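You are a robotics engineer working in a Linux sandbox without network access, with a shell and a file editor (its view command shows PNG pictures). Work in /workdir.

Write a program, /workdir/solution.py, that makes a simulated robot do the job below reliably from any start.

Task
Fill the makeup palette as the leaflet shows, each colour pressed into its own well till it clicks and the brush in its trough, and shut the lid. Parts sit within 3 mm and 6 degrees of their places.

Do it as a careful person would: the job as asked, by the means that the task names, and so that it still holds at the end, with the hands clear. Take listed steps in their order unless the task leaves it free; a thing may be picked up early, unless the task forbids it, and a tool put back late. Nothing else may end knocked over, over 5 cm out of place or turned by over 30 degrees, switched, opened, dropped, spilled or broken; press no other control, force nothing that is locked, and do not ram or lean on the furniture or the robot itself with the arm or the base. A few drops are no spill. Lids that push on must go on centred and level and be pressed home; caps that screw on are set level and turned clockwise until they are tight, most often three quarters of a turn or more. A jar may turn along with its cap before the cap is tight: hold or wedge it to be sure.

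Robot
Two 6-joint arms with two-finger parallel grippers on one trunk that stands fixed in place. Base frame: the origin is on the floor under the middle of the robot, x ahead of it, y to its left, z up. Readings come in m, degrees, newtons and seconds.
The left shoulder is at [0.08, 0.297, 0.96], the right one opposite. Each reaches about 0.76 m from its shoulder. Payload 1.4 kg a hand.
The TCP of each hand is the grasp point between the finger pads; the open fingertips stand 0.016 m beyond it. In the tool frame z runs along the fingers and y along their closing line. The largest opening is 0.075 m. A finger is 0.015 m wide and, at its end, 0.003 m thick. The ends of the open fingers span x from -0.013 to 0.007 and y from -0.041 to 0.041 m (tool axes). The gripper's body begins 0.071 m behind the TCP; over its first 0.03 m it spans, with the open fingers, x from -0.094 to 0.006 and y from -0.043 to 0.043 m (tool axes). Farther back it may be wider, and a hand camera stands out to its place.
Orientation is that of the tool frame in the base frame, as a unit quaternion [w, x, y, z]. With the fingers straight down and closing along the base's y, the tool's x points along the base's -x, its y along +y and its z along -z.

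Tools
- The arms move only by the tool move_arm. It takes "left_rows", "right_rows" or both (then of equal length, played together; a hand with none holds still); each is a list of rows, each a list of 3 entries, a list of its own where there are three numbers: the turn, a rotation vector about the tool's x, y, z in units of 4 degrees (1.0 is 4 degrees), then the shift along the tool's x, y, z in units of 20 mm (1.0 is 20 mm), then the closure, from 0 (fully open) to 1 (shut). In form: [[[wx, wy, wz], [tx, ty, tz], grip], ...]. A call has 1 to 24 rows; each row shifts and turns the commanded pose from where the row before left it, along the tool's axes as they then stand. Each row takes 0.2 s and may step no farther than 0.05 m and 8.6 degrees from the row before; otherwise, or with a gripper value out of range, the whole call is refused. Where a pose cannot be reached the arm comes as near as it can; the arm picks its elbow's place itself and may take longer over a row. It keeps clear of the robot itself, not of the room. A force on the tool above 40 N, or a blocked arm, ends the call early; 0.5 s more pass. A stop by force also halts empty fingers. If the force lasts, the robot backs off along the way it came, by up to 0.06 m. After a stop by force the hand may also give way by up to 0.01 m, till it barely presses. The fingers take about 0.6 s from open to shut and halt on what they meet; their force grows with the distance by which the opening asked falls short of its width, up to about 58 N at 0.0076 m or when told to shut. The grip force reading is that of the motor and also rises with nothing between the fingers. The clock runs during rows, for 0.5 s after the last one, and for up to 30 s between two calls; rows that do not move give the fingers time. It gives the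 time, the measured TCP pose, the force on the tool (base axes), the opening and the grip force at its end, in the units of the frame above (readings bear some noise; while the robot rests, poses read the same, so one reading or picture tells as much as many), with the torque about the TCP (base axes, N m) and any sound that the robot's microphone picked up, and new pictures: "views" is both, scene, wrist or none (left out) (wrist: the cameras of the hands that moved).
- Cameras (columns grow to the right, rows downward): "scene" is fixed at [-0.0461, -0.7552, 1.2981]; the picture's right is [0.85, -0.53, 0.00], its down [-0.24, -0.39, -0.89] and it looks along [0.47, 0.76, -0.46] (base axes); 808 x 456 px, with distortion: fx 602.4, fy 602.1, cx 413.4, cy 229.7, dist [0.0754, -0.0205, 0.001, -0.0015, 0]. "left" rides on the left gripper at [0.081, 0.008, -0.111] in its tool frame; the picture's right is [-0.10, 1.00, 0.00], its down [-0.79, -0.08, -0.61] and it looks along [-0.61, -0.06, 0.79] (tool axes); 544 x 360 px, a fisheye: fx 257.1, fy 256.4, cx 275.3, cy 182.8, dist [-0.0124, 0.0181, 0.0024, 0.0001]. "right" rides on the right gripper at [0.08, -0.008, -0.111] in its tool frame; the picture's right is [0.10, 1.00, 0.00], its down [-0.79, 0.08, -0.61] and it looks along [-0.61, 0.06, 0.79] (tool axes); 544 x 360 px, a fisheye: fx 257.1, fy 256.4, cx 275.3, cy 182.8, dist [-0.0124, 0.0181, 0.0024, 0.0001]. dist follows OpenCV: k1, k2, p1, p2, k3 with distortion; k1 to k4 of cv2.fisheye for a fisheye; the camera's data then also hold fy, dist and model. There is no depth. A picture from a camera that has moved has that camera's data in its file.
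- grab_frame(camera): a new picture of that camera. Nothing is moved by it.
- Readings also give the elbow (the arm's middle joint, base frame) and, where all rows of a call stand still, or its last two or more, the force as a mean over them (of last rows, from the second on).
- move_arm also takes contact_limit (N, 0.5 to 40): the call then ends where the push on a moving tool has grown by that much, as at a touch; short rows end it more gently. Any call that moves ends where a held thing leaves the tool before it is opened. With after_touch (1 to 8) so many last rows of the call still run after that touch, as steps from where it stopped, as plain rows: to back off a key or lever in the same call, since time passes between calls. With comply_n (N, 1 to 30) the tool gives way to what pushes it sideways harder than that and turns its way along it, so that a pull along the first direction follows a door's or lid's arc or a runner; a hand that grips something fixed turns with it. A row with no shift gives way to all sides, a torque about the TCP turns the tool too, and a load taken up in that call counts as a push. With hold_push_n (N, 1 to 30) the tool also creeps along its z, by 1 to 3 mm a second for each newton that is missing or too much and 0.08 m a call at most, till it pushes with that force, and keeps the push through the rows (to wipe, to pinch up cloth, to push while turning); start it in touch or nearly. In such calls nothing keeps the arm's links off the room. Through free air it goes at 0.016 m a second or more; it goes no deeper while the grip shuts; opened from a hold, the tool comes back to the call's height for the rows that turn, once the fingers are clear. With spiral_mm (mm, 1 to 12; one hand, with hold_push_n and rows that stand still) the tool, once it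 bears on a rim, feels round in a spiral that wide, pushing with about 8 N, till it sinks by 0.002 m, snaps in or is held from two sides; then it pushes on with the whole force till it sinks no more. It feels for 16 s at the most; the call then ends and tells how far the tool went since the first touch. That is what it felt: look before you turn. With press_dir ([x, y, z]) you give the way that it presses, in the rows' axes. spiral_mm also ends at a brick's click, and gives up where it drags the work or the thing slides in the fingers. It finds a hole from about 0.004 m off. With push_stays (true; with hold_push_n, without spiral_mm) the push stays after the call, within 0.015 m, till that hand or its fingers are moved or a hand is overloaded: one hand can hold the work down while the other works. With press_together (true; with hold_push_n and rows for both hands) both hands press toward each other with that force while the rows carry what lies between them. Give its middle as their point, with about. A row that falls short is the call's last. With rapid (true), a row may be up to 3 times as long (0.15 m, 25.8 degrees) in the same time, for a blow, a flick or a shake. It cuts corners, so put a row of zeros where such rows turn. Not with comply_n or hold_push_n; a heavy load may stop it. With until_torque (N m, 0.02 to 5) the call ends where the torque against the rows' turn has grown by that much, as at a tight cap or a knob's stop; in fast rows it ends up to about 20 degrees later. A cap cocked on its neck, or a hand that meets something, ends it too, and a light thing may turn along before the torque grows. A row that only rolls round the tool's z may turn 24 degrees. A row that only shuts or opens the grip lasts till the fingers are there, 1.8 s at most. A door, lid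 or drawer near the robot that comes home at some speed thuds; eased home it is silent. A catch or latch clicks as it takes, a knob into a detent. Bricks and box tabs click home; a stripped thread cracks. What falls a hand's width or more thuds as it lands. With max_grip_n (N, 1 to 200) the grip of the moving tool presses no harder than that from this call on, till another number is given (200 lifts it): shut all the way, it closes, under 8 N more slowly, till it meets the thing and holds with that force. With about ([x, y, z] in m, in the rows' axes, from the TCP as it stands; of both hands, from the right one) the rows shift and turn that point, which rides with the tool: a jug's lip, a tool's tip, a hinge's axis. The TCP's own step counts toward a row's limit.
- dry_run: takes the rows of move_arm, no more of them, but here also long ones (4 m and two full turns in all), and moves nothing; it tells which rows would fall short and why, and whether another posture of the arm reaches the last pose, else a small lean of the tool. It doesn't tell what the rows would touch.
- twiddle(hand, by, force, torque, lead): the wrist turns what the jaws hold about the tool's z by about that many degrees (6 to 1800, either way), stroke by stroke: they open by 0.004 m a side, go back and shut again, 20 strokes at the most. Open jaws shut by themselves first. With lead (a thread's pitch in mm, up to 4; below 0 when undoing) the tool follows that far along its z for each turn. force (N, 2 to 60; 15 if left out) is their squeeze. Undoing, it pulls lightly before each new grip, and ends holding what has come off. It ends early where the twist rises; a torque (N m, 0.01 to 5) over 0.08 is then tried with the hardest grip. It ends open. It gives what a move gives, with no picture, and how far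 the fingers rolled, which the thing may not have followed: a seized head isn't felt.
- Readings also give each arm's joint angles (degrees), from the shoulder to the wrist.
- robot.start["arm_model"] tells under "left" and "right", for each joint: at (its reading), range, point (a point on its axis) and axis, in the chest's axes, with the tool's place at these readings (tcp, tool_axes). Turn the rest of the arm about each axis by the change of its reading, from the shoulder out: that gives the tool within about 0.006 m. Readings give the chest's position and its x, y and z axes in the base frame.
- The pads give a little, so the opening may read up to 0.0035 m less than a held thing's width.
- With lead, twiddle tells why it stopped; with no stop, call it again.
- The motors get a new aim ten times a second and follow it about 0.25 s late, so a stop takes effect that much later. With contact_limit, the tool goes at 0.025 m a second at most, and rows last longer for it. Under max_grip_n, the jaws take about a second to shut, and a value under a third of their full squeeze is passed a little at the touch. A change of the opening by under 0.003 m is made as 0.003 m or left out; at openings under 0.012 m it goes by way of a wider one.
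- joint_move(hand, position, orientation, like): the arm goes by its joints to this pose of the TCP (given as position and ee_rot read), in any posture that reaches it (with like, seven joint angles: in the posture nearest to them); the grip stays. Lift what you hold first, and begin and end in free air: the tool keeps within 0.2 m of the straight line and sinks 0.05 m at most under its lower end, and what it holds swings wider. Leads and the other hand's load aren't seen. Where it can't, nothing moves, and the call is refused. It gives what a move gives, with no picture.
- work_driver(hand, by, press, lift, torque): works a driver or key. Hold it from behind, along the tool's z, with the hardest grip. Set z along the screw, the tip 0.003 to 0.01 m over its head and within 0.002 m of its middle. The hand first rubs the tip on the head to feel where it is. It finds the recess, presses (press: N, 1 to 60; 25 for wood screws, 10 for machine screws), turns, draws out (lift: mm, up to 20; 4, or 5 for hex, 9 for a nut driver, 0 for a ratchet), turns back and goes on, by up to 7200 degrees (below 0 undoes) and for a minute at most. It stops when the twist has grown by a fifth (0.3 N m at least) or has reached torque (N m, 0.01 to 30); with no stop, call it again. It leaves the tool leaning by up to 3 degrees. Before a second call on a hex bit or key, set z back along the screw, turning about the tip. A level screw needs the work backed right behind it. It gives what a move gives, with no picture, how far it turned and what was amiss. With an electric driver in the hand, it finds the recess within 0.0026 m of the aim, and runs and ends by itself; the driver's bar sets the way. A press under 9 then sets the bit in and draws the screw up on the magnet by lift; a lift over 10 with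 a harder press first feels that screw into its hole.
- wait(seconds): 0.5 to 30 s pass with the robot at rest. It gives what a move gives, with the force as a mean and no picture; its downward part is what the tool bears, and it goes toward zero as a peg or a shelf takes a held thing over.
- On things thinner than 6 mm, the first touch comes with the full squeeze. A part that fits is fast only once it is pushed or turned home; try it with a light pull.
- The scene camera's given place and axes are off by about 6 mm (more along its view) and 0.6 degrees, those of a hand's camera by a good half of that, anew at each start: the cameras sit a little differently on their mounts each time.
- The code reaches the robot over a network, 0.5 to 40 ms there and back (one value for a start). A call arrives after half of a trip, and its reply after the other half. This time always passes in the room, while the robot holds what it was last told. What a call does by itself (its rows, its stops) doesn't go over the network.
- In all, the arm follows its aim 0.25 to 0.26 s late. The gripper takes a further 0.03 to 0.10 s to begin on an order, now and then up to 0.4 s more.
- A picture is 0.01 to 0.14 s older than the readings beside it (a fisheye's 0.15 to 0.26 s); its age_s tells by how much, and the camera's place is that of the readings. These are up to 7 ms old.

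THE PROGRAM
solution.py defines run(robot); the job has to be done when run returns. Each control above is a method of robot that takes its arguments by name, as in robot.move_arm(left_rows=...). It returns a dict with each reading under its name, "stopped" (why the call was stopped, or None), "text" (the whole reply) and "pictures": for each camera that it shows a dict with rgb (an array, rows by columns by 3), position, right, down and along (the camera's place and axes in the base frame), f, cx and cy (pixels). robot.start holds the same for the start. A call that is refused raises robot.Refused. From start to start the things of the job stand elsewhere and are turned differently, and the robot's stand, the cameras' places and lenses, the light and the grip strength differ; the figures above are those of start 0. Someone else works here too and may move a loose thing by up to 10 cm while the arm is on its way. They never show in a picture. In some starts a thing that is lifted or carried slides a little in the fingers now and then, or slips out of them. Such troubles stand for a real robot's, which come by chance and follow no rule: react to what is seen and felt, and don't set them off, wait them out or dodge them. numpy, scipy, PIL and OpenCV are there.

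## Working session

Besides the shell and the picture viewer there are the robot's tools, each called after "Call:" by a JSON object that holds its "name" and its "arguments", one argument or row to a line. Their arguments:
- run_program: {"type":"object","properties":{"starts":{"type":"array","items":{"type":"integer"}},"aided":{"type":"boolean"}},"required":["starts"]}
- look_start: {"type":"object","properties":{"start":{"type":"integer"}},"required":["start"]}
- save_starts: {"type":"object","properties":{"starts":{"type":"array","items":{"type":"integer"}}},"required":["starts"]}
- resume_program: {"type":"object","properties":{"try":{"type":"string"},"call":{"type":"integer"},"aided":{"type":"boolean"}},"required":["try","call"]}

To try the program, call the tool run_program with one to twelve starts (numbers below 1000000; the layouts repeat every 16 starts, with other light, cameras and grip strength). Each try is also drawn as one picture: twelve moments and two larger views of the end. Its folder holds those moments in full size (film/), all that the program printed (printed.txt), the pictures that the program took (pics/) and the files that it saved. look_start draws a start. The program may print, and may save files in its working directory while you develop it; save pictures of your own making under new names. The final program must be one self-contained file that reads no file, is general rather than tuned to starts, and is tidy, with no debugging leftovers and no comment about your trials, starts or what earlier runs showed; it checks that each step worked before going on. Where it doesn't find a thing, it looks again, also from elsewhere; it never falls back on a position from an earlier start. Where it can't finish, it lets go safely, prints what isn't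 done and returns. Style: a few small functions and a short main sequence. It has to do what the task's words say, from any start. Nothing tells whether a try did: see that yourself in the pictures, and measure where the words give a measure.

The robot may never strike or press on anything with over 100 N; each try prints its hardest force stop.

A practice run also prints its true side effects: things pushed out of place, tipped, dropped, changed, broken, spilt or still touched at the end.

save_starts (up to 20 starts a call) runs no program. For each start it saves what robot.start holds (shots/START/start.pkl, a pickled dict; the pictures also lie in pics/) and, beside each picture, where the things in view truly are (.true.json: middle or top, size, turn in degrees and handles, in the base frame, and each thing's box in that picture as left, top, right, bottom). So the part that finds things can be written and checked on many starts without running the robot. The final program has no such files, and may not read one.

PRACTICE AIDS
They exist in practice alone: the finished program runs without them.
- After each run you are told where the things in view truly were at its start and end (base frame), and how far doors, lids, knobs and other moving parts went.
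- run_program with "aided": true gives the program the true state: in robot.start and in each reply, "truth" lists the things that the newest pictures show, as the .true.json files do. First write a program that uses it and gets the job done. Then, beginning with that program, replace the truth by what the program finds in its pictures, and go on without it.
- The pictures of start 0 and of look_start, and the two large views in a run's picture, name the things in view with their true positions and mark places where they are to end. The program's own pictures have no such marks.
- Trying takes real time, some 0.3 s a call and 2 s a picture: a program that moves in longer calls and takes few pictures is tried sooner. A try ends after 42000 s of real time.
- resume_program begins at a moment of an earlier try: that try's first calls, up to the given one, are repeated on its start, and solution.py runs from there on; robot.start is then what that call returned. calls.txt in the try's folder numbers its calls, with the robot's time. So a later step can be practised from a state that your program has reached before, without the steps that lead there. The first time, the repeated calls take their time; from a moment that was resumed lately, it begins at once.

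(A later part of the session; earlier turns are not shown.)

```bash
cd /workdir; ls runs/003_start0 runs/003_start0/pics; head -c 2500 runs/003_start0/printed.txt; cat runs/003_start0/calls.txt | head -5 | cut -c1-300
cat > mont.py <<'E'
import sys,cv2,numpy as np
# usage: mont.py out cols scale files...  (hand pictures are turned upright)
out,cols,sc=sys.argv[1],int(sys.argv[2]),float(sys.argv[3])
ims=[]
for f in sys.argv[4:]:
    a=cv2.imread(f)
    if a.shape[:2]==(360,544): a=np.ascontiguousarray(a[::-1,::-1])
    a=cv2.resize(a,None,fx=sc,fy=sc,interpolation=cv2.INTER_CUBIC if sc>1 else cv2.INTER_AREA)
    cv2.putText(a,f.split('/')[-1][:-4],(3,12),0,0.45,(0,255,255),1)
    ims.append(a)
H=max(a.shape[0] for a in ims);W=max(a.shape[1] for a in ims)
ims=[np.pad(a,((0,H-a.shape[0]),(0,W-a.shape[1]),(0,0))) for a in ims]
while len(ims)%cols: ims.append(np.zeros_like(ims[0]))
cv2.imwrite(out,np.vstack([np.hstack(ims[i:i+cols]) for i in range(0,len(ims),cols)]))
E
python3 mont.py v/a.png 3 1 $(ls runs/003_start0/pics/*.png | grep -v scene | grep -v 000_ | head -9)
```

```text
runs/003_start0:
calls.txt
film
film.png
pics
printed.txt
solution.py

runs/003_start0/pics:
000_left.json
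000_left.png
000_right.json
000_right.png
000_scene.json
000_scene.png
001_left.json
001_left.png
002_left.json
002_left.png
003_left.json
003_left.png
004_left.json
004_left.png
006_left.json
006_left.png
007_right.json
007_right.png
008_right.json
008_right.png
010_right.json
010_right.png
010_scene.json
010_scene.png
025_right.json
025_right.png
025_scene.json
025_scene.png
026_right.json
026_right.png
026_scene.json
026_scene.png
left cmd [0.42 0.25 0.93] err mm [-5.3 -0.9  1.8] rot [-0.34  0.    0.  ] F [-7.8, 0.7, -2.2] None 1.2
t: 1.2
left_position: [0.4147, 0.2491, 0.9318]
left_ee_rot: [0.0, 0.0, 1.0, -0.003]
left_contact_force: [-7.8, 0.7, -2.2]
left_torque: [-0.03, 0.01, 0.07]
left_opening: 0.0749
left_grasp_force: 0.1
left_joint angles: [7.1, 29.6, 0.0, 78.2, 72.2, 89.7, 7.1]
left_elbow: [0.2091, 0.281, 1.19]
right_position: [0.2871, -0.4223, 0.9865]
right_ee_rot: [-0.004, 0.003, 1.0, -0.005]
right_contact_force: [0.8, 0.3, 0.0]
right_torque: [-0.02, 0.04, 0.03]
right_opening: 0.0749
right_grasp_force: 0.0
right_joint angles: [-23.9, 5.7, 0.0, 97.2, 77.3, 90.7, -23.6]
right_elbow: [0.102, -0.319, 1.2229]
left joints allow a turn about the tool's z of: [130.0, -110.0]
chest position: [0.0002, -0.0, 0.9599]
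chest axes: [[1.0, 0.0, 0.0], [0.0, 1.0, 0.0], [0.0, 0.0, 1.0]]
dict_keys(['stopped', 'text', 't', 'left_position', 'left_ee_rot', 'left_contact_force', 'left_torque', 'left_opening', 'left_grasp_force', 'left_joint angles', 'left_elbow', 'right_position', 'right_ee_rot', 'right_contact_force', 'right_torque', 'right_opening', 'right_grasp_force', 'right_joint angles', 'right_elbow', "left joints allow a turn about the tool's z of", 'chest position', 'chest axes', 'truth', 'pictures'])
[{'name': 'makeup palette', 'centre': [0.466, 0.014, 0.746], 'size': [0.24, 0.144, 0.012], 'yaw': -89.0, 'tilt': 0, 'foot_top_z': [0.74, 0.752]}, {'name': 'palette brush', 'centre': [0.523, -0.289, 0.746], 'size': [0.11, 0.013, 0.013], 'yaw': -85.0, 'tilt': 0, 'foot_top_z': [0.74, 0.753]}]
left cmd [0.52 0.25 0.93] err mm [-2.1 -2.4  4.5] rot [-0.59 -0.33  0.18] F [-12.8, 0.3, -3.9] None 2.5
left cmd [0.52 0.2  0.85] err mm [ 0.   0.9 -5.2] rot [-0.17  0.77 -0.38] F [5.2, 0.0, 0.7] None 3.9
left cmd [0.52 0.34 0.9 ] err mm [ 0.6 -0.6 -4.3] rot [-0.06  0.7   0.58] F [5.5, 0.4, -0.3] None 5.4
left cmd [0.36 0.34 0.95] err mm [-0.9 -3.2 -5.1] rot [-0.57  0.46  0.34] F [4.3, 0.7, -0.3] None 7.2
right cmd [ 0.36 -0.2   0.95] err mm [-4.  -1.4  0.6] rot [0.   0.46 0.23] F [-3.6, -1.9, 0.3] None 9.3
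right cmd [ 0.4  -0.05  0.88] err mm [-0.2  0.5  1.3] rot [0.46 0.11 0.23] F [-8.7, -6.8, -1.9] None 11.1
right cmd [ 0.44 -0.03  0.81] err mm [-4.5  2.3  5.4] rot [0.34 0.34 0.11] F [-1.2, -1.3, -0.2] None 12.2
right cmd [ 0.44 -0.03  0.81] err mm [-3.1  2.5  5. ] rot [0.34 0.23 0.  ] F [-3.9, -2.2, 1.0] None 13.0
right cmd [ 0.44 -0.03  0.81] err mm [-3.1  2.5  5. ] rot [0.34 0.23 0.  ] F [-3.9, -1.6, 1 1.2 s move_arm
2 2.5 s move_arm
3 3.9 s move_arm
4 5.4 s move_arm
5 7.2 s move_arm
```

View /workdir/v/a.png

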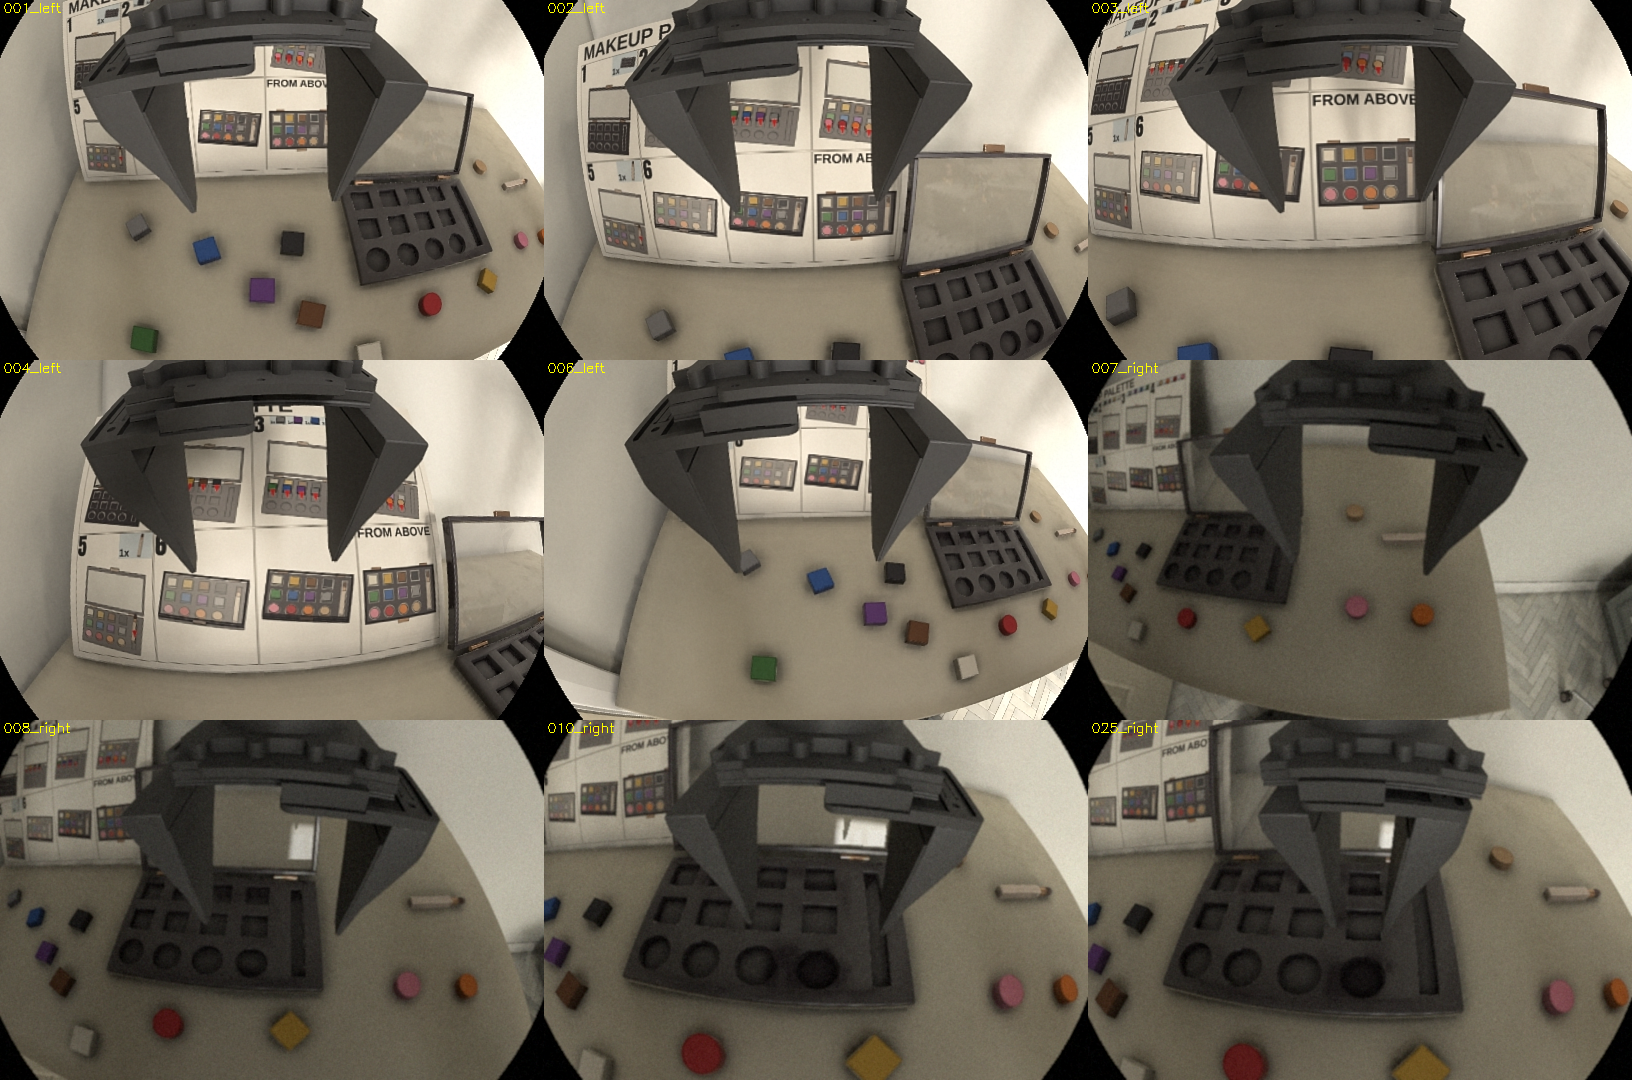

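```bash
cd /workdir; python3 - <<'E'
import cv2,numpy as np
r='runs/003_start0/pics/'
def up(f): return cv2.imread(r+f)[::-1,::-1]
a=cv2.resize(up('003_left.png')[80:260,200:380],None,fx=4,fy=4,interpolation=cv2.INTER_CUBIC)
b=cv2.resize(up('004_left.png')[150:330,60:240],None,fx=4,fy=4,interpolation=cv2.INTER_CUBIC)
c=up('003_left.png')[180:360,344:544]; c=cv2.resize(np.clip(c*2.0,0,255).astype(np.uint8),None,fx=3.6,fy=3.6,interpolation=cv2.INTER_CUBIC)
d=up('010_right.png')[120:310,70:390]; d=cv2.resize(np.clip(d*3.0,0,255).astype(np.uint8),(720,428),interpolation=cv2.INTER_CUBIC)
d=np.pad(d,((0,c.shape[0]-428),(0,0),(0,0)))
cv2.imwrite('v/a.png',np.vstack([np.hstack([a,b]),np.hstack([c,d])]))
E
```

```text
(no output)
```

View /workdir/v/a.png

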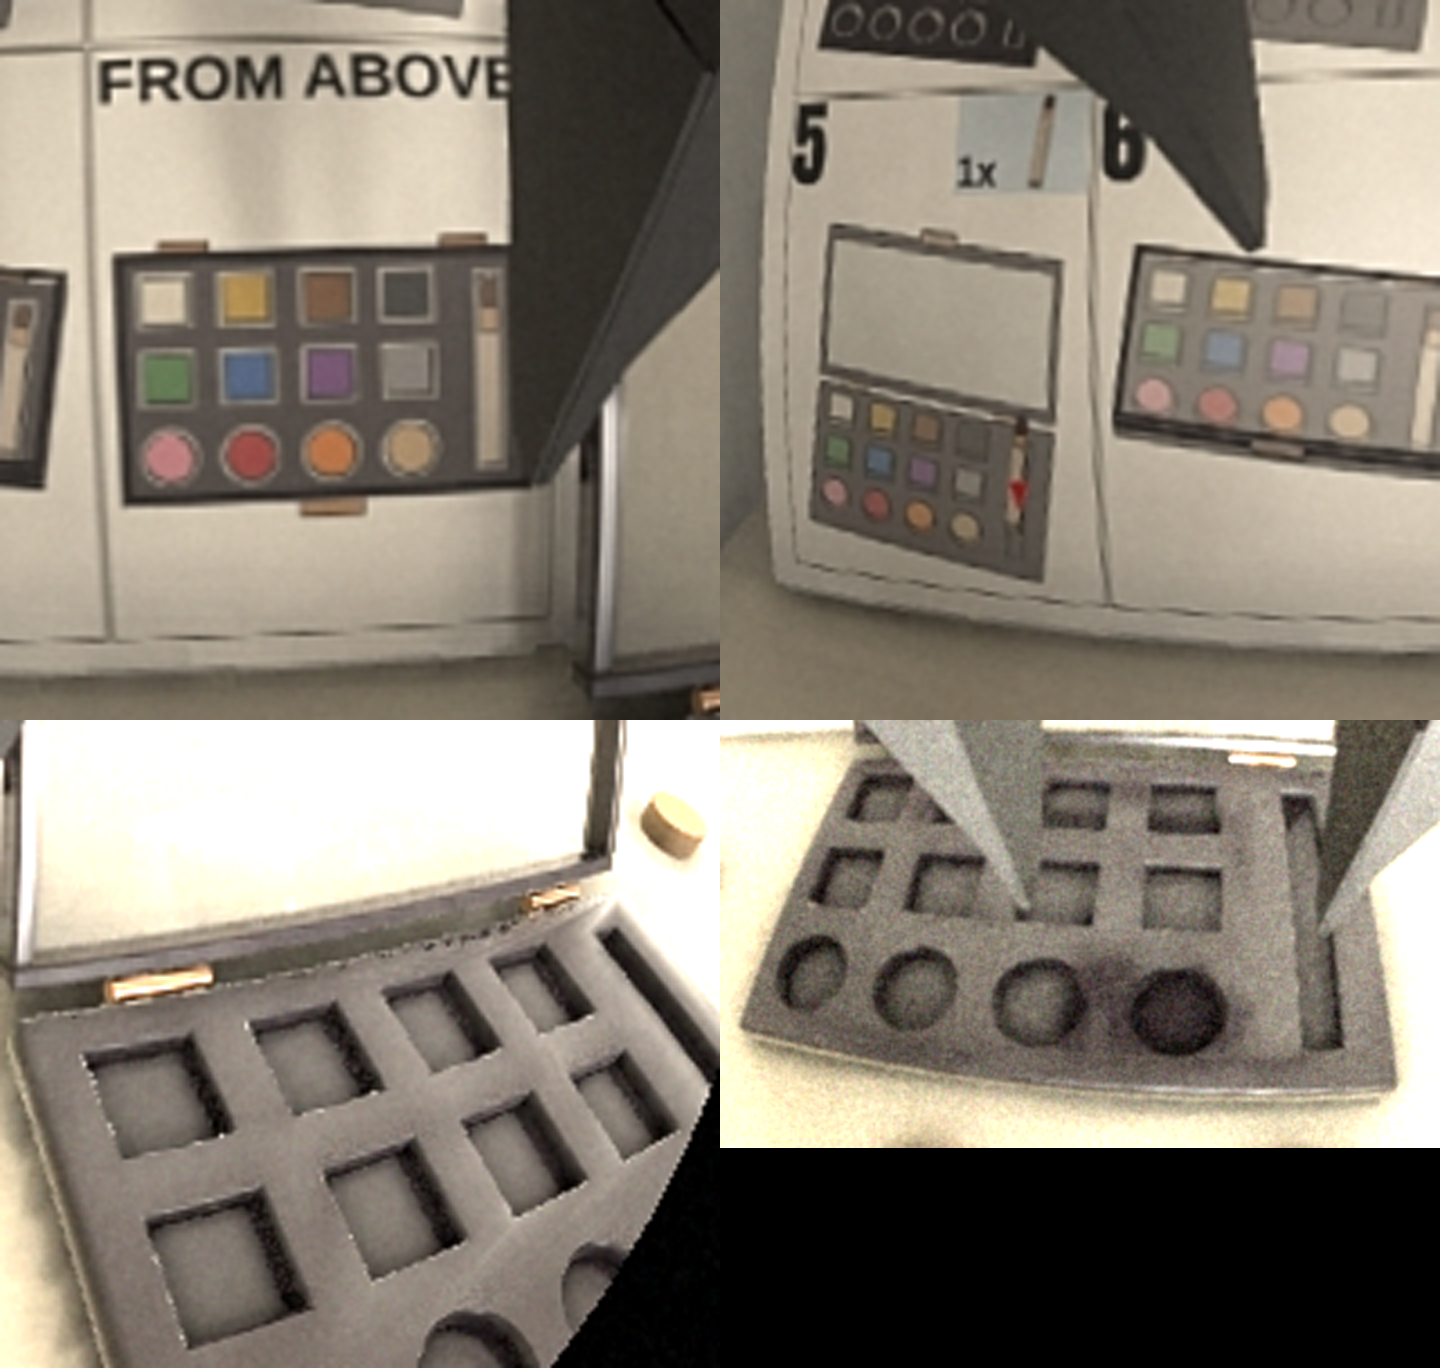

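```bash
cd /workdir
mkdir -p src; cat > src/core.py <<'E'
import numpy as np, cv2, pickle
from scipy.spatial.transform import Rotation

TABLE = 0.74
SHOULDER = {"left": np.array([0.06, 0.3, 0.96]), "right": np.array([0.06, -0.3, 0.96])}
def turn(v): return Rotation.from_rotvec(v).as_matrix()
def rotvec(R): return Rotation.from_matrix(R).as_rotvec()
def frame(R=np.eye(3), p=(0, 0, 0)):
    T = np.eye(4); T[:3, :3] = R; T[:3, 3] = p
    return T
def inv(T): return frame(T[:3, :3].T, -T[:3, :3].T @ T[:3, 3])
def apply(T, P): return np.asarray(P) @ T[:3, :3].T + T[:3, 3]
def flat(x, y, yaw, z=TABLE): return frame(turn([0, 0, yaw]), (x, y, z))
DOWN = np.diag([-1., 1, -1])
def tool(p, yaw=0, tilt=0): return frame(turn([0, 0, yaw]) @ turn([0, -tilt, 0]) @ DOWN, p)
AXES = np.array([[0, 0, 1], [0, 1, 0], [0, 1, 0], [0, 1, 0], [1, 0, 0], [0, 0, 1.]])
POINTS = np.array([[0, 0, 0], [.02, 0, 0], [.02, 0, .264], [.265, 0, .324], [.265, 0, .25], [.265, 0, .25]])
TCP0 = np.array([.221, 0, .0837])
def links(side, q):
    T = frame(p=SHOULDER[side]); out = []
    for a, p, v in zip(AXES, POINTS, q):
        R = turn(a * v); T = T @ frame(R, p - R @ p); out.append(T)
    return out
def fk(side, q): return links(side, q)[-1] @ frame(DOWN, TCP0)
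FORE = np.hypot(.245, .06); BEND = np.arctan2(.245, .06)
def ik(side, T):
    x, z = T[:3, 0], T[:3, 2]
    w = T[:3, 3] - .044 * x - .1663 * z - SHOULDER[side]
    q1 = np.arctan2(w[1], w[0]); R = turn([0, 0, -q1]) @ T[:3, :3] @ DOWN
    pitch = np.arctan2(R[0, 2], R[2, 2]); q5 = -np.arcsin(np.clip(R[1, 2], -1, 1)); q6 = np.arctan2(R[1, 0], R[1, 1])
    r = np.hypot(w[0], w[1]) + .074 * np.sin(pitch) - .02; h = w[2] + .074 * np.cos(pitch)
    c = (r * r + h * h - .264 ** 2 - FORE ** 2) / (2 * .264 * FORE)
    if c > 1: return None
    e = np.arccos(c); q2 = np.arctan2(r, h) - np.arctan2(FORE * np.sin(e), .264 + FORE * np.cos(e)); q3 = e - BEND
    return np.array([q1, q2, q3, pitch - q2 - q3, q5, q6])
def reachable(side, T):
    q = ik(side, T)
    if q is None: return False
    d = np.degrees(q)
    return -85 < d[1] < 115 and -58 < d[2] < 82 and -175 < d[3] < -4 and abs(d[4]) < 80 and abs(d[5]) < 113
def read_pose(o, side):
    w, x, y, z = o[side + "_ee_rot"]
    return frame(Rotation.from_quat([x, y, z, w]).as_matrix(), o[side + "_position"])
def cam_pose(pic):
    R = np.array([pic["right"], pic["down"], pic["along"]], float).T
    return frame(Rotation.from_matrix(R).as_matrix(), pic["position"])
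def project(pic, P):
    P = np.asarray(P, float); r = np.hypot(P[..., 0], P[..., 1]) + 1e-12; k = pic["dist"]
    if pic["model"] == "fisheye":
        t = np.arctan2(r, P[..., 2]); u = t * t
        s = t * (1 + u * (k[0] + u * (k[1] + u * (k[2] + u * k[3])))) / r
        x, y = P[..., 0] * s, P[..., 1] * s
    else:
        x, y = P[..., 0] / P[..., 2], P[..., 1] / P[..., 2]; u = x * x + y * y; s = 1 + u * (k[0] + u * (k[1] + u * k[4]))
        x, y = x * s + 2 * k[2] * x * y + k[3] * (u + 2 * x * x), y * s + k[2] * (u + 2 * y * y) + 2 * k[3] * x * y
    return np.stack([pic["f"] * x + pic["cx"], pic["fy"] * y + pic["cy"]], -1)
def rays(pic, uv):
    uv = np.asarray(uv, float); k = pic["dist"]
    x, y = (uv[..., 0] - pic["cx"]) / pic["f"], (uv[..., 1] - pic["cy"]) / pic["fy"]; d = np.hypot(x, y) + 1e-12; t = d.copy()
    for _ in range(8):
        u = t * t; t = d / (1 + u * (k[0] + u * (k[1] + u * (k[2] + u * k[3]))))
    return np.stack([x * np.sin(t) / d, y * np.sin(t) / d, np.cos(t)], -1)
LOG = []
class Arm:
    def __init__(s, robot, side):
        s.robot, s.side, s.cmd, s.grip, s.o = robot, side, read_pose(robot.start, side), 0., robot.start
    def rows(s, T, step=.04):
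        rv = rotvec(s.cmd[:3, :3].T @ T[:3, :3]); d = T[:3, 3] - s.cmd[:3, 3]
        n = int(max(1, np.ceil(np.linalg.norm(d) / step), np.ceil(np.degrees(np.linalg.norm(rv)) / 8)))
        return [[(np.degrees(rv) / n / 4).tolist(), ((s.cmd[:3, :3] @ turn(rv * k / n)).T @ d / n / .02).tolist(), s.grip] for k in range(n)]
    def go(s, T, grip=None, step=.04, still=0, **kw):
        if grip is not None: s.grip = grip
        rows = s.rows(T, step) + [[[0, 0, 0], [0, 0, 0], s.grip]] * still
        for i in range(0, len(rows), 24):
            s.o = s.robot.move_arm(**{s.side + "_rows": rows[i:i + 24]}, **kw)
        s.cmd = T.copy(); LOG.append(dict(side=s.side, cmd=T.copy(), o=s.o, kw=kw, grip=s.grip))
        return s.o
    @property
    def read(s): return read_pose(s.o, s.side)
E
cat > src/collect.py <<'E'
def run(robot):
    A = {h: Arm(robot, h) for h in ("left", "right")}
    S = {"left": 1, "right": -1}; rad = np.radians
    truth = {t["name"]: t for t in robot.start["truth"]}
    def snap(h, T, tag, **kw):
        assert reachable(h, T), (h, tag)
        o = A[h].go(T, still=2, views="wrist", **kw); LOG[-1]["tag"] = tag
        truth.update({t["name"]: t for t in o["truth"]})
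    for h in A: A[h].go(tool((.24, .27 * S[h], 1.0)))
    for h in A:
        snap(h, tool((.26, .25 * S[h], 1.0), rad(0), rad(-5)), "survey")
        snap(h, tool((.36, .25 * S[h], 1.03), rad(0), rad(25)), "survey")
        snap(h, tool((.36, .06 * S[h], 1.03), rad(-15 * S[h]), rad(22)), "survey")
        snap(h, tool((.27, .06 * S[h], 1.0), rad(-15 * S[h]), rad(0)), "survey")
        if h == "left":
            c = truth["palette leaflet"]["centre"]
            snap(h, tool((c[0] - .15, c[1] - .14, .95), 0, rad(25)), "leaflet")
        rng = np.random.default_rng(1); c = np.array(truth["makeup palette"]["centre"]); n = 0
        for _ in range(3000):
            yaw, tilt = rng.uniform(-1.9, 1.9), rng.uniform(-.1, .6)
            T = tool((c[0] + rng.uniform(-.2, .1), c[1] + rng.uniform(-.15, .15), rng.uniform(.93, .97)), yaw, tilt)
            loc = apply(inv(T), c) - [.081, 0, -.111]
            a = np.degrees(np.arctan2(-loc[0], loc[2]))
            if not reachable(h, T) or T[0, 3] > truth.get("palette leaflet", {"centre": [.6]})["centre"][0] - .17 and T[1, 3] > -.05 or T[1, 3] * S[h] < -.08: continue
            if not (8 < a < 26 and abs(loc[1]) < .08): continue
            if not all(reachable(h, frame(A[h].cmd[:3, :3] @ turn(rotvec(A[h].cmd[:3, :3].T @ T[:3, :3]) * f), A[h].cmd[:3, 3] * (1 - f) + T[:3, 3] * f)) for f in np.linspace(0, 1, 8)): continue
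            snap(h, T, "pal"); n += 1
            if n == 6: break
        A[h].go(tool((.3, .2 * S[h], 1.0)))
        snap(h, tool((.24, .27 * S[h], 1.0)), "grip", grip=.6)
        snap(h, tool((.24, .27 * S[h], 1.0)), "grip", grip=1)
    pickle.dump(dict(start=robot.start, log=LOG, truth=truth), open("log.pkl", "wb"))
E
cat src/core.py src/collect.py > solution.py
python3 - <<'E'
import sys; sys.path.insert(0,'src')
from core import *
for s in (0,5,7):
    d=pickle.load(open(f'shots/{s}/start.pkl','rb'))
    for h in ('left','right'):
        T=read_pose(d,h); q=ik(h,T); print(np.degrees(q).round(2), d['arm_model'][h]['at'], np.abs(fk(h,q)-T).max())
        print((inv(T)@cam_pose(d['pictures'][h])).round(4)[:3].tolist())
rad=np.radians
for h,S in (('left',1),('right',-1)):
  print([reachable(h,T) for T in [tool((.24, .27 * S, 1.0)),tool((.26, .25 * S, 1.0), rad(0), rad(-5)),tool((.36, .25 * S, 1.03), rad(0), rad(25)),tool((.36, .06 * S, 1.03), rad(-15 * S), rad(22)),tool((.27, .06 * S, 1.0), rad(-15 * S), rad(0))]])
E
```

```text
[ -8.87  16.76   0.89 -17.72  -0.45   8.76] [8.82, 16.65, 0.0, 91.01, 72.22, 89.47, 8.75] 1.1102230246251565e-16
[[-0.0973, -0.7856, -0.611, 0.0799], [0.9953, -0.075, -0.0621, 0.0082], [0.003, -0.6142, 0.7892, -0.1114]]
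[-23.99   5.54   7.36 -12.82  -0.66  23.65] [-23.94, 5.65, 0.0, 97.25, 77.27, 90.68, -23.62] 3.3306690738754696e-16
[[0.0969, -0.787, -0.6093, 0.0797], [0.9953, 0.0773, 0.0585, -0.0082], [0.0011, -0.6121, 0.7908, -0.1106]]
[ 38.83   4.69  -0.2   -4.33   0.72 -38.6 ] [-38.86, 4.67, 0.0, 89.86, 85.62, 90.77, -38.62] 7.771561172376096e-16
[[-0.0981, -0.7864, -0.6099, 0.0795], [0.9952, -0.0783, -0.0591, 0.0083], [-0.0013, -0.6127, 0.7903, -0.1112]]
[-27.37   5.61  14.63 -20.55  -0.61  27.03] [-27.31, 5.59, 0.0, 104.63, 69.49, 90.63, -27.07] 5.551115123125783e-16
[[0.0989, -0.7863, -0.6099, 0.0802], [0.9951, 0.0782, 0.0605, -0.0082], [0.0001, -0.6128, 0.7902, -0.1106]]
[-45.52  20.1  -13.17  -7.33   0.41  45.17] [45.53, 20.03, 0.0, 76.89, 82.66, 90.46, 45.19] 3.3306690738754696e-16
[[-0.0976, -0.7864, -0.61, 0.0797], [0.9952, -0.0769, -0.0601, 0.0081], [0.0004, -0.6129, 0.7902, -0.1115]]
[  4.93  -1.1   21.32 -20.49   0.44  -4.93] [4.97, -1.06, 0.0, 111.31, 69.51, 89.53, 4.95] 2.220446049250313e-16
[[0.0975, -0.7874, -0.6087, 0.0802], [0.9952, 0.0774, 0.0594, -0.0081], [0.0004, -0.6116, 0.7912, -0.1105]]
[np.True_, np.True_, np.True_, np.True_, np.True_]
[np.True_, np.True_, np.True_, np.True_, np.True_]
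```

Call:
{"name": "run_program", "arguments": {
  "starts": [16,17,18,19,20,21,22,23],
  "aided": true
}}

```text
start 16: the program ran to its end; ended at 57 s after 29 calls; force stops 0; side effects: none; picture: runs/004_start16/film.png
truly, at the start (base frame, m): makeup palette middle [0.466, 0.014, 0.746], turned -89.0 degrees; palette brush middle [0.523, -0.289, 0.746], turned -85.0 degrees; eye shadow pan middle [0.306, 0.136, 0.746], turned 91.0 degrees; eye shadow pan middle [0.356, -0.075, 0.746], turned -134.0 degrees; eye shadow pan middle [0.364, 0.197, 0.746], turned 163.0 degrees; eye shadow pan middle [0.454, 0.21, 0.746], turned 171.0 degrees; eye shadow pan middle [0.332, 0.384, 0.746], turned 87.0 degrees; eye shadow pan middle [0.447, 0.315, 0.746], turned 110.0 degrees; eye shadow pan middle [0.396, 0.249, 0.746], turned -3.0 degrees; eye shadow pan middle [0.478, 0.415, 0.746], turned 37.0 degrees; blush pan middle [0.401, -0.203, 0.746], turned -2.0 degrees; blush pan middle [0.349, 0.042, 0.746], turned -143.0 degrees; blush pan middle [0.394, -0.29, 0.746], turned -48.0 degrees; blush pan middle [0.569, -0.188, 0.746], turned -78.0 degrees; door lever middle [0.139, 0.622, 1.021], turned to -0.0 degrees (shut 0.0, open 40.0); palette lid middle [0.585, 0.017, 0.814], turned to 118.0 degrees (shut 0.0, open 118.0)
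truly, at the end (base frame, m): makeup palette middle [0.466, 0.014, 0.746], turned -89.0 degrees; palette brush middle [0.523, -0.289, 0.746], turned -85.0 degrees; eye shadow pan middle [0.306, 0.136, 0.746], turned 91.0 degrees; eye shadow pan middle [0.356, -0.075, 0.746], turned -134.0 degrees; eye shadow pan middle [0.364, 0.197, 0.746], turned 163.0 degrees; eye shadow pan middle [0.454, 0.21, 0.746], turned 171.0 degrees; eye shadow pan middle [0.332, 0.384, 0.746], turned 87.0 degrees; eye shadow pan middle [0.447, 0.315, 0.746], turned 110.0 degrees; eye shadow pan middle [0.396, 0.249, 0.746], turned -3.0 degrees; eye shadow pan middle [0.478, 0.415, 0.746], turned 37.0 degrees; blush pan middle [0.401, -0.203, 0.746], turned -2.0 degrees; blush pan middle [0.349, 0.042, 0.746], turned -143.0 degrees; blush pan middle [0.394, -0.29, 0.746], turned -48.0 degrees; blush pan middle [0.569, -0.188, 0.746], turned -78.0 degrees; door lever middle [0.139, 0.622, 1.021], turned to -0.0 degrees (shut 0.0, open 40.0)
truly, parts that move: door lever turns from 0 (shut) to 40 (open) degrees: -0 at the start, -0 to -0 on the way, -0 at the end; palette lid turns from 0 (shut) to 118 (open) degrees: 118 at the start, 118 to 118 on the way, 118 at the end

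start 17: the program ran to its end; ended at 59 s after 29 calls; force stops 0; side effects: none; picture: runs/004_start17/film.png
truly, at the start (base frame, m): makeup palette middle [0.382, -0.094, 0.746], turned -82.0 degrees; palette brush middle [0.384, -0.295, 0.746], turned 83.0 degrees; eye shadow pan middle [0.188, 0.051, 0.746], turned -146.0 degrees; eye shadow pan middle [0.29, 0.209, 0.746], turned -13.0 degrees; eye shadow pan middle [0.437, 0.076, 0.746], turned -123.0 degrees; eye shadow pan middle [0.369, 0.214, 0.746], turned 131.0 degrees; eye shadow pan middle [0.421, 0.131, 0.746], turned 168.0 degrees; eye shadow pan middle [0.269, 0.102, 0.746], turned -109.0 degrees; eye shadow pan middle [0.259, 0.011, 0.746], turned 41.0 degrees; eye shadow pan middle [0.37, 0.297, 0.746], turned -142.0 degrees; blush pan middle [0.189, -0.195, 0.746], turned 90.0 degrees; blush pan middle [0.219, -0.402, 0.746], turned 53.0 degrees; blush pan middle [0.289, -0.275, 0.746], turned 38.0 degrees; blush pan middle [0.456, -0.366, 0.746], turned -174.0 degrees; palette lid middle [0.5, -0.078, 0.814], turned to 118.0 degrees (shut 0.0, open 118.0); palette leaflet middle [0.584, 0.255, 0.873], turned -90.0 degrees
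truly, at the end (base frame, m): makeup palette middle [0.382, -0.094, 0.746], turned -82.0 degrees; palette brush middle [0.384, -0.295, 0.746], turned 83.0 degrees; eye shadow pan middle [0.188, 0.051, 0.746], turned -146.0 degrees; eye shadow pan middle [0.29, 0.209, 0.746], turned -13.0 degrees; eye shadow pan middle [0.437, 0.076, 0.746], turned -123.0 degrees; eye shadow pan middle [0.369, 0.214, 0.746], turned 131.0 degrees; eye shadow pan middle [0.421, 0.131, 0.746], turned 168.0 degrees; eye shadow pan middle [0.269, 0.102, 0.746], turned -109.0 degrees; eye shadow pan middle [0.259, 0.011, 0.746], turned 41.0 degrees; eye shadow pan middle [0.37, 0.297, 0.746], turned -142.0 degrees; blush pan middle [0.189, -0.195, 0.746], turned 90.0 degrees; blush pan middle [0.219, -0.402, 0.746], turned 53.0 degrees; blush pan middle [0.289, -0.275, 0.746], turned 38.0 degrees; blush pan middle [0.456, -0.366, 0.746], turned -174.0 degrees; door lever middle [0.039, 0.522, 1.021], turned to -0.0 degrees (shut 0.0, open 40.0); palette lid middle [0.5, -0.078, 0.814], turned to 118.0 degrees (shut 0.0, open 118.0)
truly, parts that move: palette lid turns from 0 (shut) to 118 (open) degrees: 118 at the start, 118 to 118 on the way, 118 at the end; door lever turns from 0 (shut) to 40 (open) degrees: -0 at the start, -0 to -0 on the way, -0 at the end

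start 18: the program ran to its end; ended at 53 s after 29 calls; force stops 0; side effects: none; picture: runs/004_start18/film.png
truly, at the start (base frame, m): makeup palette middle [0.489, -0.01, 0.746], turned -87.0 degrees; palette brush middle [0.517, -0.23, 0.746], turned 0.0 degrees; eye shadow pan middle [0.371, 0.144, 0.746], turned -110.0 degrees; eye shadow pan middle [0.448, 0.363, 0.746], turned 83.0 degrees; eye shadow pan middle [0.401, 0.275, 0.746], turned -14.0 degrees; eye shadow pan middle [0.31, 0.322, 0.746], turned -109.0 degrees; eye shadow pan middle [0.372, -0.088, 0.746], turned 104.0 degrees; eye shadow pan middle [0.346, 0.217, 0.746], turned 142.0 degrees; eye shadow pan middle [0.456, 0.212, 0.746], turned 163.0 degrees; eye shadow pan middle [0.296, 0.158, 0.746], turned -144.0 degrees; blush pan middle [0.384, -0.211, 0.746], turned 3.0 degrees; blush pan middle [0.427, -0.268, 0.746], turned -96.0 degrees; blush pan middle [0.312, -0.141, 0.746], turned 90.0 degrees; blush pan middle [0.376, 0.046, 0.746], turned 1.0 degrees; palette lid middle [0.608, -0.005, 0.814], turned to 118.0 degrees (shut 0.0, open 118.0); palette leaflet middle [0.644, 0.345, 0.873], turned -88.0 degrees
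truly, at the end (base frame, m): makeup palette middle [0.489, -0.01, 0.746], turned -87.0 degrees; palette brush middle [0.517, -0.23, 0.746], turned 0.0 degrees; eye shadow pan middle [0.371, 0.144, 0.746], turned -110.0 degrees; eye shadow pan middle [0.448, 0.363, 0.746], turned 83.0 degrees; eye shadow pan middle [0.401, 0.275, 0.746], turned -14.0 degrees; eye shadow pan middle [0.31, 0.322, 0.746], turned -109.0 degrees; eye shadow pan middle [0.372, -0.088, 0.746], turned 104.0 degrees; eye shadow pan middle [0.346, 0.217, 0.746], turned 142.0 degrees; eye shadow pan middle [0.456, 0.212, 0.746], turned 163.0 degrees; eye shadow pan middle [0.296, 0.158, 0.746], turned -144.0 degrees; blush pan middle [0.384, -0.211, 0.746], turned 3.0 degrees; blush pan middle [0.427, -0.268, 0.746], turned -96.0 degrees; blush pan middle [0.312, -0.141, 0.746], turned 90.0 degrees; blush pan middle [0.376, 0.046, 0.746], turned 1.0 degrees; palette leaflet middle [0.644, 0.345, 0.873], turned -88.0 degrees
truly, parts that move: palette lid turns from 0 (shut) to 118 (open) degrees: 118 at the start, 118 to 118 on the way, 118 at the end; door lever turns from 0 (shut) to 40 (open) degrees: -0 at the start, -0 to -0 on the way, -0 at the end

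start 19: the program ran to its end; ended at 53 s after 29 calls; force stops 0; side effects: none; picture: runs/004_start19/film.png
truly, at the start (base frame, m): makeup palette middle [0.471, -0.118, 0.746], turned 170.0 degrees; palette brush middle [0.384, -0.299, 0.746], turned -77.0 degrees; eye shadow pan middle [0.327, 0.009, 0.746], turned 92.0 degrees; eye shadow pan middle [0.269, 0.14, 0.746], turned 69.0 degrees; eye shadow pan middle [0.506, 0.009, 0.746], turned -55.0 degrees; eye shadow pan middle [0.434, 0.03, 0.746], turned 16.0 degrees; eye shadow pan middle [0.446, 0.099, 0.746], turned -102.0 degrees; eye shadow pan middle [0.393, 0.141, 0.746], turned -167.0 degrees; eye shadow pan middle [0.402, 0.25, 0.746], turned -29.0 degrees; eye shadow pan middle [0.263, 0.27, 0.746], turned -29.0 degrees; blush pan middle [0.271, 0.01, 0.746], turned 35.0 degrees; blush pan middle [0.298, -0.08, 0.746], turned -109.0 degrees; blush pan middle [0.274, -0.16, 0.746], turned -63.0 degrees; blush pan middle [0.309, -0.339, 0.746], turned -9.0 degrees; palette lid middle [0.451, -0.235, 0.814], turned to 118.0 degrees (shut 0.0, open 118.0); palette leaflet middle [0.63, 0.305, 0.873], turned -89.0 degrees
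truly, at the end (base frame, m): makeup palette middle [0.471, -0.118, 0.746], turned 170.0 degrees; palette brush middle [0.384, -0.299, 0.746], turned -77.0 degrees; eye shadow pan middle [0.327, 0.009, 0.746], turned 92.0 degrees; eye shadow pan middle [0.269, 0.14, 0.746], turned 69.0 degrees; eye shadow pan middle [0.506, 0.009, 0.746], turned -55.0 degrees; eye shadow pan middle [0.434, 0.03, 0.746], turned 16.0 degrees; eye shadow pan middle [0.446, 0.099, 0.746], turned -102.0 degrees; eye shadow pan middle [0.393, 0.141, 0.746], turned -167.0 degrees; eye shadow pan middle [0.402, 0.25, 0.746], turned -29.0 degrees; eye shadow pan middle [0.263, 0.27, 0.746], turned -29.0 degrees; blush pan middle [0.271, 0.01, 0.746], turned 35.0 degrees; blush pan middle [0.298, -0.08, 0.746], turned -109.0 degrees; blush pan middle [0.274, -0.16, 0.746], turned -63.0 degrees; blush pan middle [0.309, -0.339, 0.746], turned -9.0 degrees; palette lid middle [0.451, -0.235, 0.814], turned to 118.0 degrees (shut 0.0, open 118.0); door lever middle [0.089, 0.572, 1.021], turned to -0.0 degrees (shut 0.0, open 40.0)
truly, parts that move: palette lid turns from 0 (shut) to 118 (open) degrees: 118 at the start, 118 to 118 on the way, 118 at the end; door lever turns from 0 (shut) to 40 (open) degrees: -0 at the start, -0 to -0 on the way, -0 at the end

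start 20: the program ran to its end; ended at 56 s after 29 calls; force stops 0; side effects: none; picture: runs/004_start20/film.png
truly, at the start (base frame, m): makeup palette middle [0.375, -0.043, 0.746], turned -90.0 degrees; palette brush middle [0.52, -0.158, 0.746], turned 115.0 degrees; eye shadow pan middle [0.235, 0.01, 0.746], turned -170.0 degrees; eye shadow pan middle [0.268, -0.201, 0.746], turned -78.0 degrees; eye shadow pan middle [0.297, 0.209, 0.746], turned -54.0 degrees; eye shadow pan middle [0.246, 0.282, 0.746], turned 21.0 degrees; eye shadow pan middle [0.235, 0.109, 0.746], turned -165.0 degrees; eye shadow pan middle [0.399, 0.216, 0.746], turned 72.0 degrees; eye shadow pan middle [0.195, -0.074, 0.746], turned 78.0 degrees; eye shadow pan middle [0.223, 0.17, 0.746], turned -152.0 degrees; blush pan middle [0.373, -0.266, 0.746], turned -119.0 degrees; blush pan middle [0.526, -0.382, 0.746], turned 24.0 degrees; blush pan middle [0.278, -0.323, 0.746], turned -105.0 degrees; blush pan middle [0.354, -0.444, 0.746], turned -25.0 degrees; palette lid middle [0.494, -0.042, 0.814], turned to 118.0 degrees (shut 0.0, open 118.0); palette leaflet middle [0.584, 0.255, 0.873], turned -90.0 degrees
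truly, at the end (base frame, m): makeup palette middle [0.375, -0.043, 0.746], turned -90.0 degrees; palette brush middle [0.52, -0.158, 0.746], turned 115.0 degrees; eye shadow pan middle [0.235, 0.01, 0.746], turned -170.0 degrees; eye shadow pan middle [0.268, -0.201, 0.746], turned -78.0 degrees; eye shadow pan middle [0.297, 0.209, 0.746], turned -54.0 degrees; eye shadow pan middle [0.246, 0.282, 0.746], turned 21.0 degrees; eye shadow pan middle [0.235, 0.109, 0.746], turned -165.0 degrees; eye shadow pan middle [0.399, 0.216, 0.746], turned 72.0 degrees; eye shadow pan middle [0.195, -0.074, 0.746], turned 78.0 degrees; eye shadow pan middle [0.223, 0.17, 0.746], turned -152.0 degrees; blush pan middle [0.373, -0.266, 0.746], turned -119.0 degrees; blush pan middle [0.526, -0.382, 0.746], turned 24.0 degrees; blush pan middle [0.278, -0.323, 0.746], turned -105.0 degrees; blush pan middle [0.354, -0.444, 0.746], turned -25.0 degrees; palette leaflet middle [0.584, 0.255, 0.873], turned -90.0 degrees; palette lid middle [0.494, -0.042, 0.814], turned to 118.0 degrees (shut 0.0, open 118.0)
truly, parts that move: palette lid turns from 0 (shut) to 118 (open) degrees: 118 at the start, 118 to 118 on the way, 118 at the end; door lever turns from 0 (shut) to 40 (open) degrees: -0 at the start, -0 to -0 on the way, -0 at the end

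start 21: the program crashed; ended at 10 s after 6 calls; force stops 0; side effects: none; picture: runs/004_start21/film.png
truly, at the start (base frame, m): makeup palette middle [0.638, -0.053, 0.746], turned 71.0 degrees; palette brush middle [0.676, -0.26, 0.746], turned -151.0 degrees; eye shadow pan middle [0.518, 0.138, 0.746], turned -134.0 degrees; eye shadow pan middle [0.49, 0.279, 0.746], turned -163.0 degrees; eye shadow pan middle [0.622, 0.38, 0.746], turned 137.0 degrees; eye shadow pan middle [0.448, 0.123, 0.746], turned -91.0 degrees; eye shadow pan middle [0.567, 0.258, 0.746], turned -109.0 degrees; eye shadow pan middle [0.521, 0.443, 0.746], turned -137.0 degrees; eye shadow pan middle [0.437, 0.366, 0.746], turned -155.0 degrees; eye shadow pan middle [0.573, 0.313, 0.746], turned -87.0 degrees; blush pan middle [0.464, 0.035, 0.746], turned -19.0 degrees; blush pan middle [0.411, -0.157, 0.746], turned 63.0 degrees; blush pan middle [0.539, -0.354, 0.746], turned -25.0 degrees; blush pan middle [0.483, -0.268, 0.746], turned 171.0 degrees; door lever middle [0.239, 0.622, 1.021], turned to -0.0 degrees (shut 0.0, open 40.0); palette lid middle [0.525, -0.015, 0.814], turned to 118.0 degrees (shut 0.0, open 118.0)
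truly, at the end (base frame, m): makeup palette middle [0.638, -0.053, 0.746], turned 71.0 degrees; palette brush middle [0.676, -0.26, 0.746], turned -151.0 degrees; eye shadow pan middle [0.518, 0.138, 0.746], turned -134.0 degrees; eye shadow pan middle [0.49, 0.279, 0.746], turned -163.0 degrees; eye shadow pan middle [0.622, 0.38, 0.746], turned 137.0 degrees; eye shadow pan middle [0.448, 0.123, 0.746], turned -91.0 degrees; eye shadow pan middle [0.567, 0.258, 0.746], turned -109.0 degrees; eye shadow pan middle [0.521, 0.443, 0.746], turned -137.0 degrees; eye shadow pan middle [0.437, 0.366, 0.746], turned -155.0 degrees; eye shadow pan middle [0.573, 0.313, 0.746], turned -87.0 degrees; blush pan middle [0.464, 0.035, 0.746], turned -19.0 degrees; blush pan middle [0.411, -0.157, 0.746], turned 63.0 degrees; blush pan middle [0.539, -0.354, 0.746], turned -25.0 degrees; blush pan middle [0.483, -0.268, 0.746], turned 171.0 degrees; palette lid middle [0.525, -0.015, 0.814], turned to 118.0 degrees (shut 0.0, open 118.0)
truly, parts that move: door lever turns from 0 (shut) to 40 (open) degrees: -0 at the start, -0 to -0 on the way, -0 at the end; palette lid turns from 0 (shut) to 118 (open) degrees: 118 at the start, 118 to 118 on the way, 118 at the end
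Traceback (most recent call last):
  File "solution.py", line 95, in run
    c = truth["palette leaflet"]["centre"]
        ~~~~~^^^^^^^^^^^^^^^^^^^
KeyError: 'palette leaflet'

start 22: the program ran to its end; ended at 53 s after 29 calls; force stops 0; side effects: none; picture: runs/004_start22/film.png
truly, at the start (base frame, m): makeup palette middle [0.513, -0.05, 0.746], turned -93.0 degrees; palette brush middle [0.441, -0.214, 0.746], turned -2.0 degrees; eye shadow pan middle [0.44, 0.155, 0.746], turned 167.0 degrees; eye shadow pan middle [0.372, 0.128, 0.746], turned -37.0 degrees; eye shadow pan middle [0.507, 0.253, 0.746], turned 1.0 degrees; eye shadow pan middle [0.482, 0.348, 0.746], turned -8.0 degrees; eye shadow pan middle [0.567, 0.138, 0.746], turned 130.0 degrees; eye shadow pan middle [0.512, 0.115, 0.746], turned 151.0 degrees; eye shadow pan middle [0.349, 0.185, 0.746], turned 36.0 degrees; eye shadow pan middle [0.371, 0.03, 0.746], turned 102.0 degrees; blush pan middle [0.382, -0.267, 0.746], turned -156.0 degrees; blush pan middle [0.378, -0.129, 0.746], turned 42.0 degrees; blush pan middle [0.733, -0.218, 0.746], turned 116.0 degrees; blush pan middle [0.619, -0.21, 0.746], turned 21.0 degrees; palette lid middle [0.632, -0.055, 0.814], turned to 118.0 degrees (shut 0.0, open 118.0); palette leaflet middle [0.722, 0.301, 0.873], turned -90.0 degrees
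truly, at the end (base frame, m): makeup palette middle [0.513, -0.05, 0.746], turned -93.0 degrees; palette brush middle [0.441, -0.214, 0.746], turned -2.0 degrees; eye shadow pan middle [0.44, 0.155, 0.746], turned 167.0 degrees; eye shadow pan middle [0.372, 0.128, 0.746], turned -37.0 degrees; eye shadow pan middle [0.507, 0.253, 0.746], turned 1.0 degrees; eye shadow pan middle [0.482, 0.348, 0.746], turned -8.0 degrees; eye shadow pan middle [0.567, 0.138, 0.746], turned 130.0 degrees; eye shadow pan middle [0.512, 0.115, 0.746], turned 151.0 degrees; eye shadow pan middle [0.349, 0.185, 0.746], turned 36.0 degrees; eye shadow pan middle [0.371, 0.03, 0.746], turned 102.0 degrees; blush pan middle [0.382, -0.267, 0.746], turned -156.0 degrees; blush pan middle [0.378, -0.129, 0.746], turned 42.0 degrees; blush pan middle [0.733, -0.218, 0.746], turned 116.0 degrees; blush pan middle [0.619, -0.21, 0.746], turned 21.0 degrees; door lever middle [0.189, 0.572, 1.021], turned to -0.0 degrees (shut 0.0, open 40.0)
truly, parts that move: palette lid turns from 0 (shut) to 118 (open) degrees: 118 at the start, 118 to 118 on the way, 118 at the end; door lever turns from 0 (shut) to 40 (open) degrees: -0 at the start, -0 to -0 on the way, -0 at the end

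start 23: the program crashed; ended at 10 s after 6 calls; force stops 0; side effects: none; picture: runs/004_start23/film.png
truly, at the start (base frame, m): makeup palette middle [0.578, -0.129, 0.746], turned -93.0 degrees; palette brush middle [0.493, -0.335, 0.746], turned -162.0 degrees; eye shadow pan middle [0.451, 0.215, 0.746], turned -31.0 degrees; eye shadow pan middle [0.464, -0.119, 0.746], turned 171.0 degrees; eye shadow pan middle [0.572, 0.15, 0.746], turned 142.0 degrees; eye shadow pan middle [0.534, 0.236, 0.746], turned -37.0 degrees; eye shadow pan middle [0.429, -0.173, 0.746], turned -83.0 degrees; eye shadow pan middle [0.409, -0.273, 0.746], turned -73.0 degrees; eye shadow pan middle [0.514, 0.09, 0.746], turned 68.0 degrees; eye shadow pan middle [0.45, -0.03, 0.746], turned -51.0 degrees; blush pan middle [0.417, -0.429, 0.746], turned -132.0 degrees; blush pan middle [0.717, -0.373, 0.746], turned 126.0 degrees; blush pan middle [0.462, -0.264, 0.746], turned -169.0 degrees; blush pan middle [0.615, -0.323, 0.746], turned -11.0 degrees; palette lid middle [0.697, -0.134, 0.814], turned to 118.0 degrees (shut 0.0, open 118.0)
truly, at the end (base frame, m): makeup palette middle [0.578, -0.129, 0.746], turned -93.0 degrees; palette brush middle [0.493, -0.335, 0.746], turned -162.0 degrees; eye shadow pan middle [0.451, 0.215, 0.746], turned -31.0 degrees; eye shadow pan middle [0.464, -0.119, 0.746], turned 171.0 degrees; eye shadow pan middle [0.572, 0.15, 0.746], turned 142.0 degrees; eye shadow pan middle [0.534, 0.236, 0.746], turned -37.0 degrees; eye shadow pan middle [0.429, -0.173, 0.746], turned -83.0 degrees; eye shadow pan middle [0.409, -0.273, 0.746], turned -73.0 degrees; eye shadow pan middle [0.514, 0.09, 0.746],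 turned 68.0 degrees; eye shadow pan middle [0.45, -0.03, 0.746], turned -51.0 degrees; blush pan middle [0.417, -0.429, 0.746], turned -132.0 degrees; blush pan middle [0.717, -0.373, 0.746], turned 126.0 degrees; blush pan middle [0.462, -0.264, 0.746], turned -169.0 degrees; blush pan middle [0.615, -0.323, 0.746], turned -11.0 degrees
truly, parts that move: palette lid turns from 0 (shut) to 118 (open) degrees: 118 at the start, 118 to 118 on the way, 118 at the end; door turns from 0 (shut) to 100 (open) degrees: 0 at the start, 0 to 0 on the way, 0 at the end; door lever turns from 0 (shut) to 40 (open) degrees: -0 at the start, -0 to -0 on the way, -0 at the end
Traceback (most recent call last):
  File "solution.py", line 95, in run
    c = truth["palette leaflet"]["centre"]
        ~~~~~^^^^^^^^^^^^^^^^^^^
KeyError: 'palette leaflet'
```

```bash
cd /workdir
python3 - <<'E'
import pickle,cv2,numpy as np
ims=[]
d=pickle.load(open('runs/004_start17/log.pkl','rb'))
sv=[e['o']['pictures'][e['side']]['rgb'][::-1,::-1,::-1] for e in d['log'] if e.get('tag')=='survey']
top=np.vstack([np.hstack(sv[:4]),np.hstack(sv[4:])]); top=cv2.resize(top,None,fx=.75,fy=.75,interpolation=cv2.INTER_AREA)
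for s in (16,17,18,19,20,22):
    d=pickle.load(open(f'runs/004_start{s}/log.pkl','rb'))
    e=[e for e in d['log'] if e.get('tag')=='leaflet'][0]
    ims.append(e['o']['pictures']['left']['rgb'][::-1,::-1,::-1][150:,:])
cv2.imwrite('v/a.png',np.vstack([top,np.hstack(ims[:3]),np.hstack(ims[3:])]))
E
```

```text
(no output)
```

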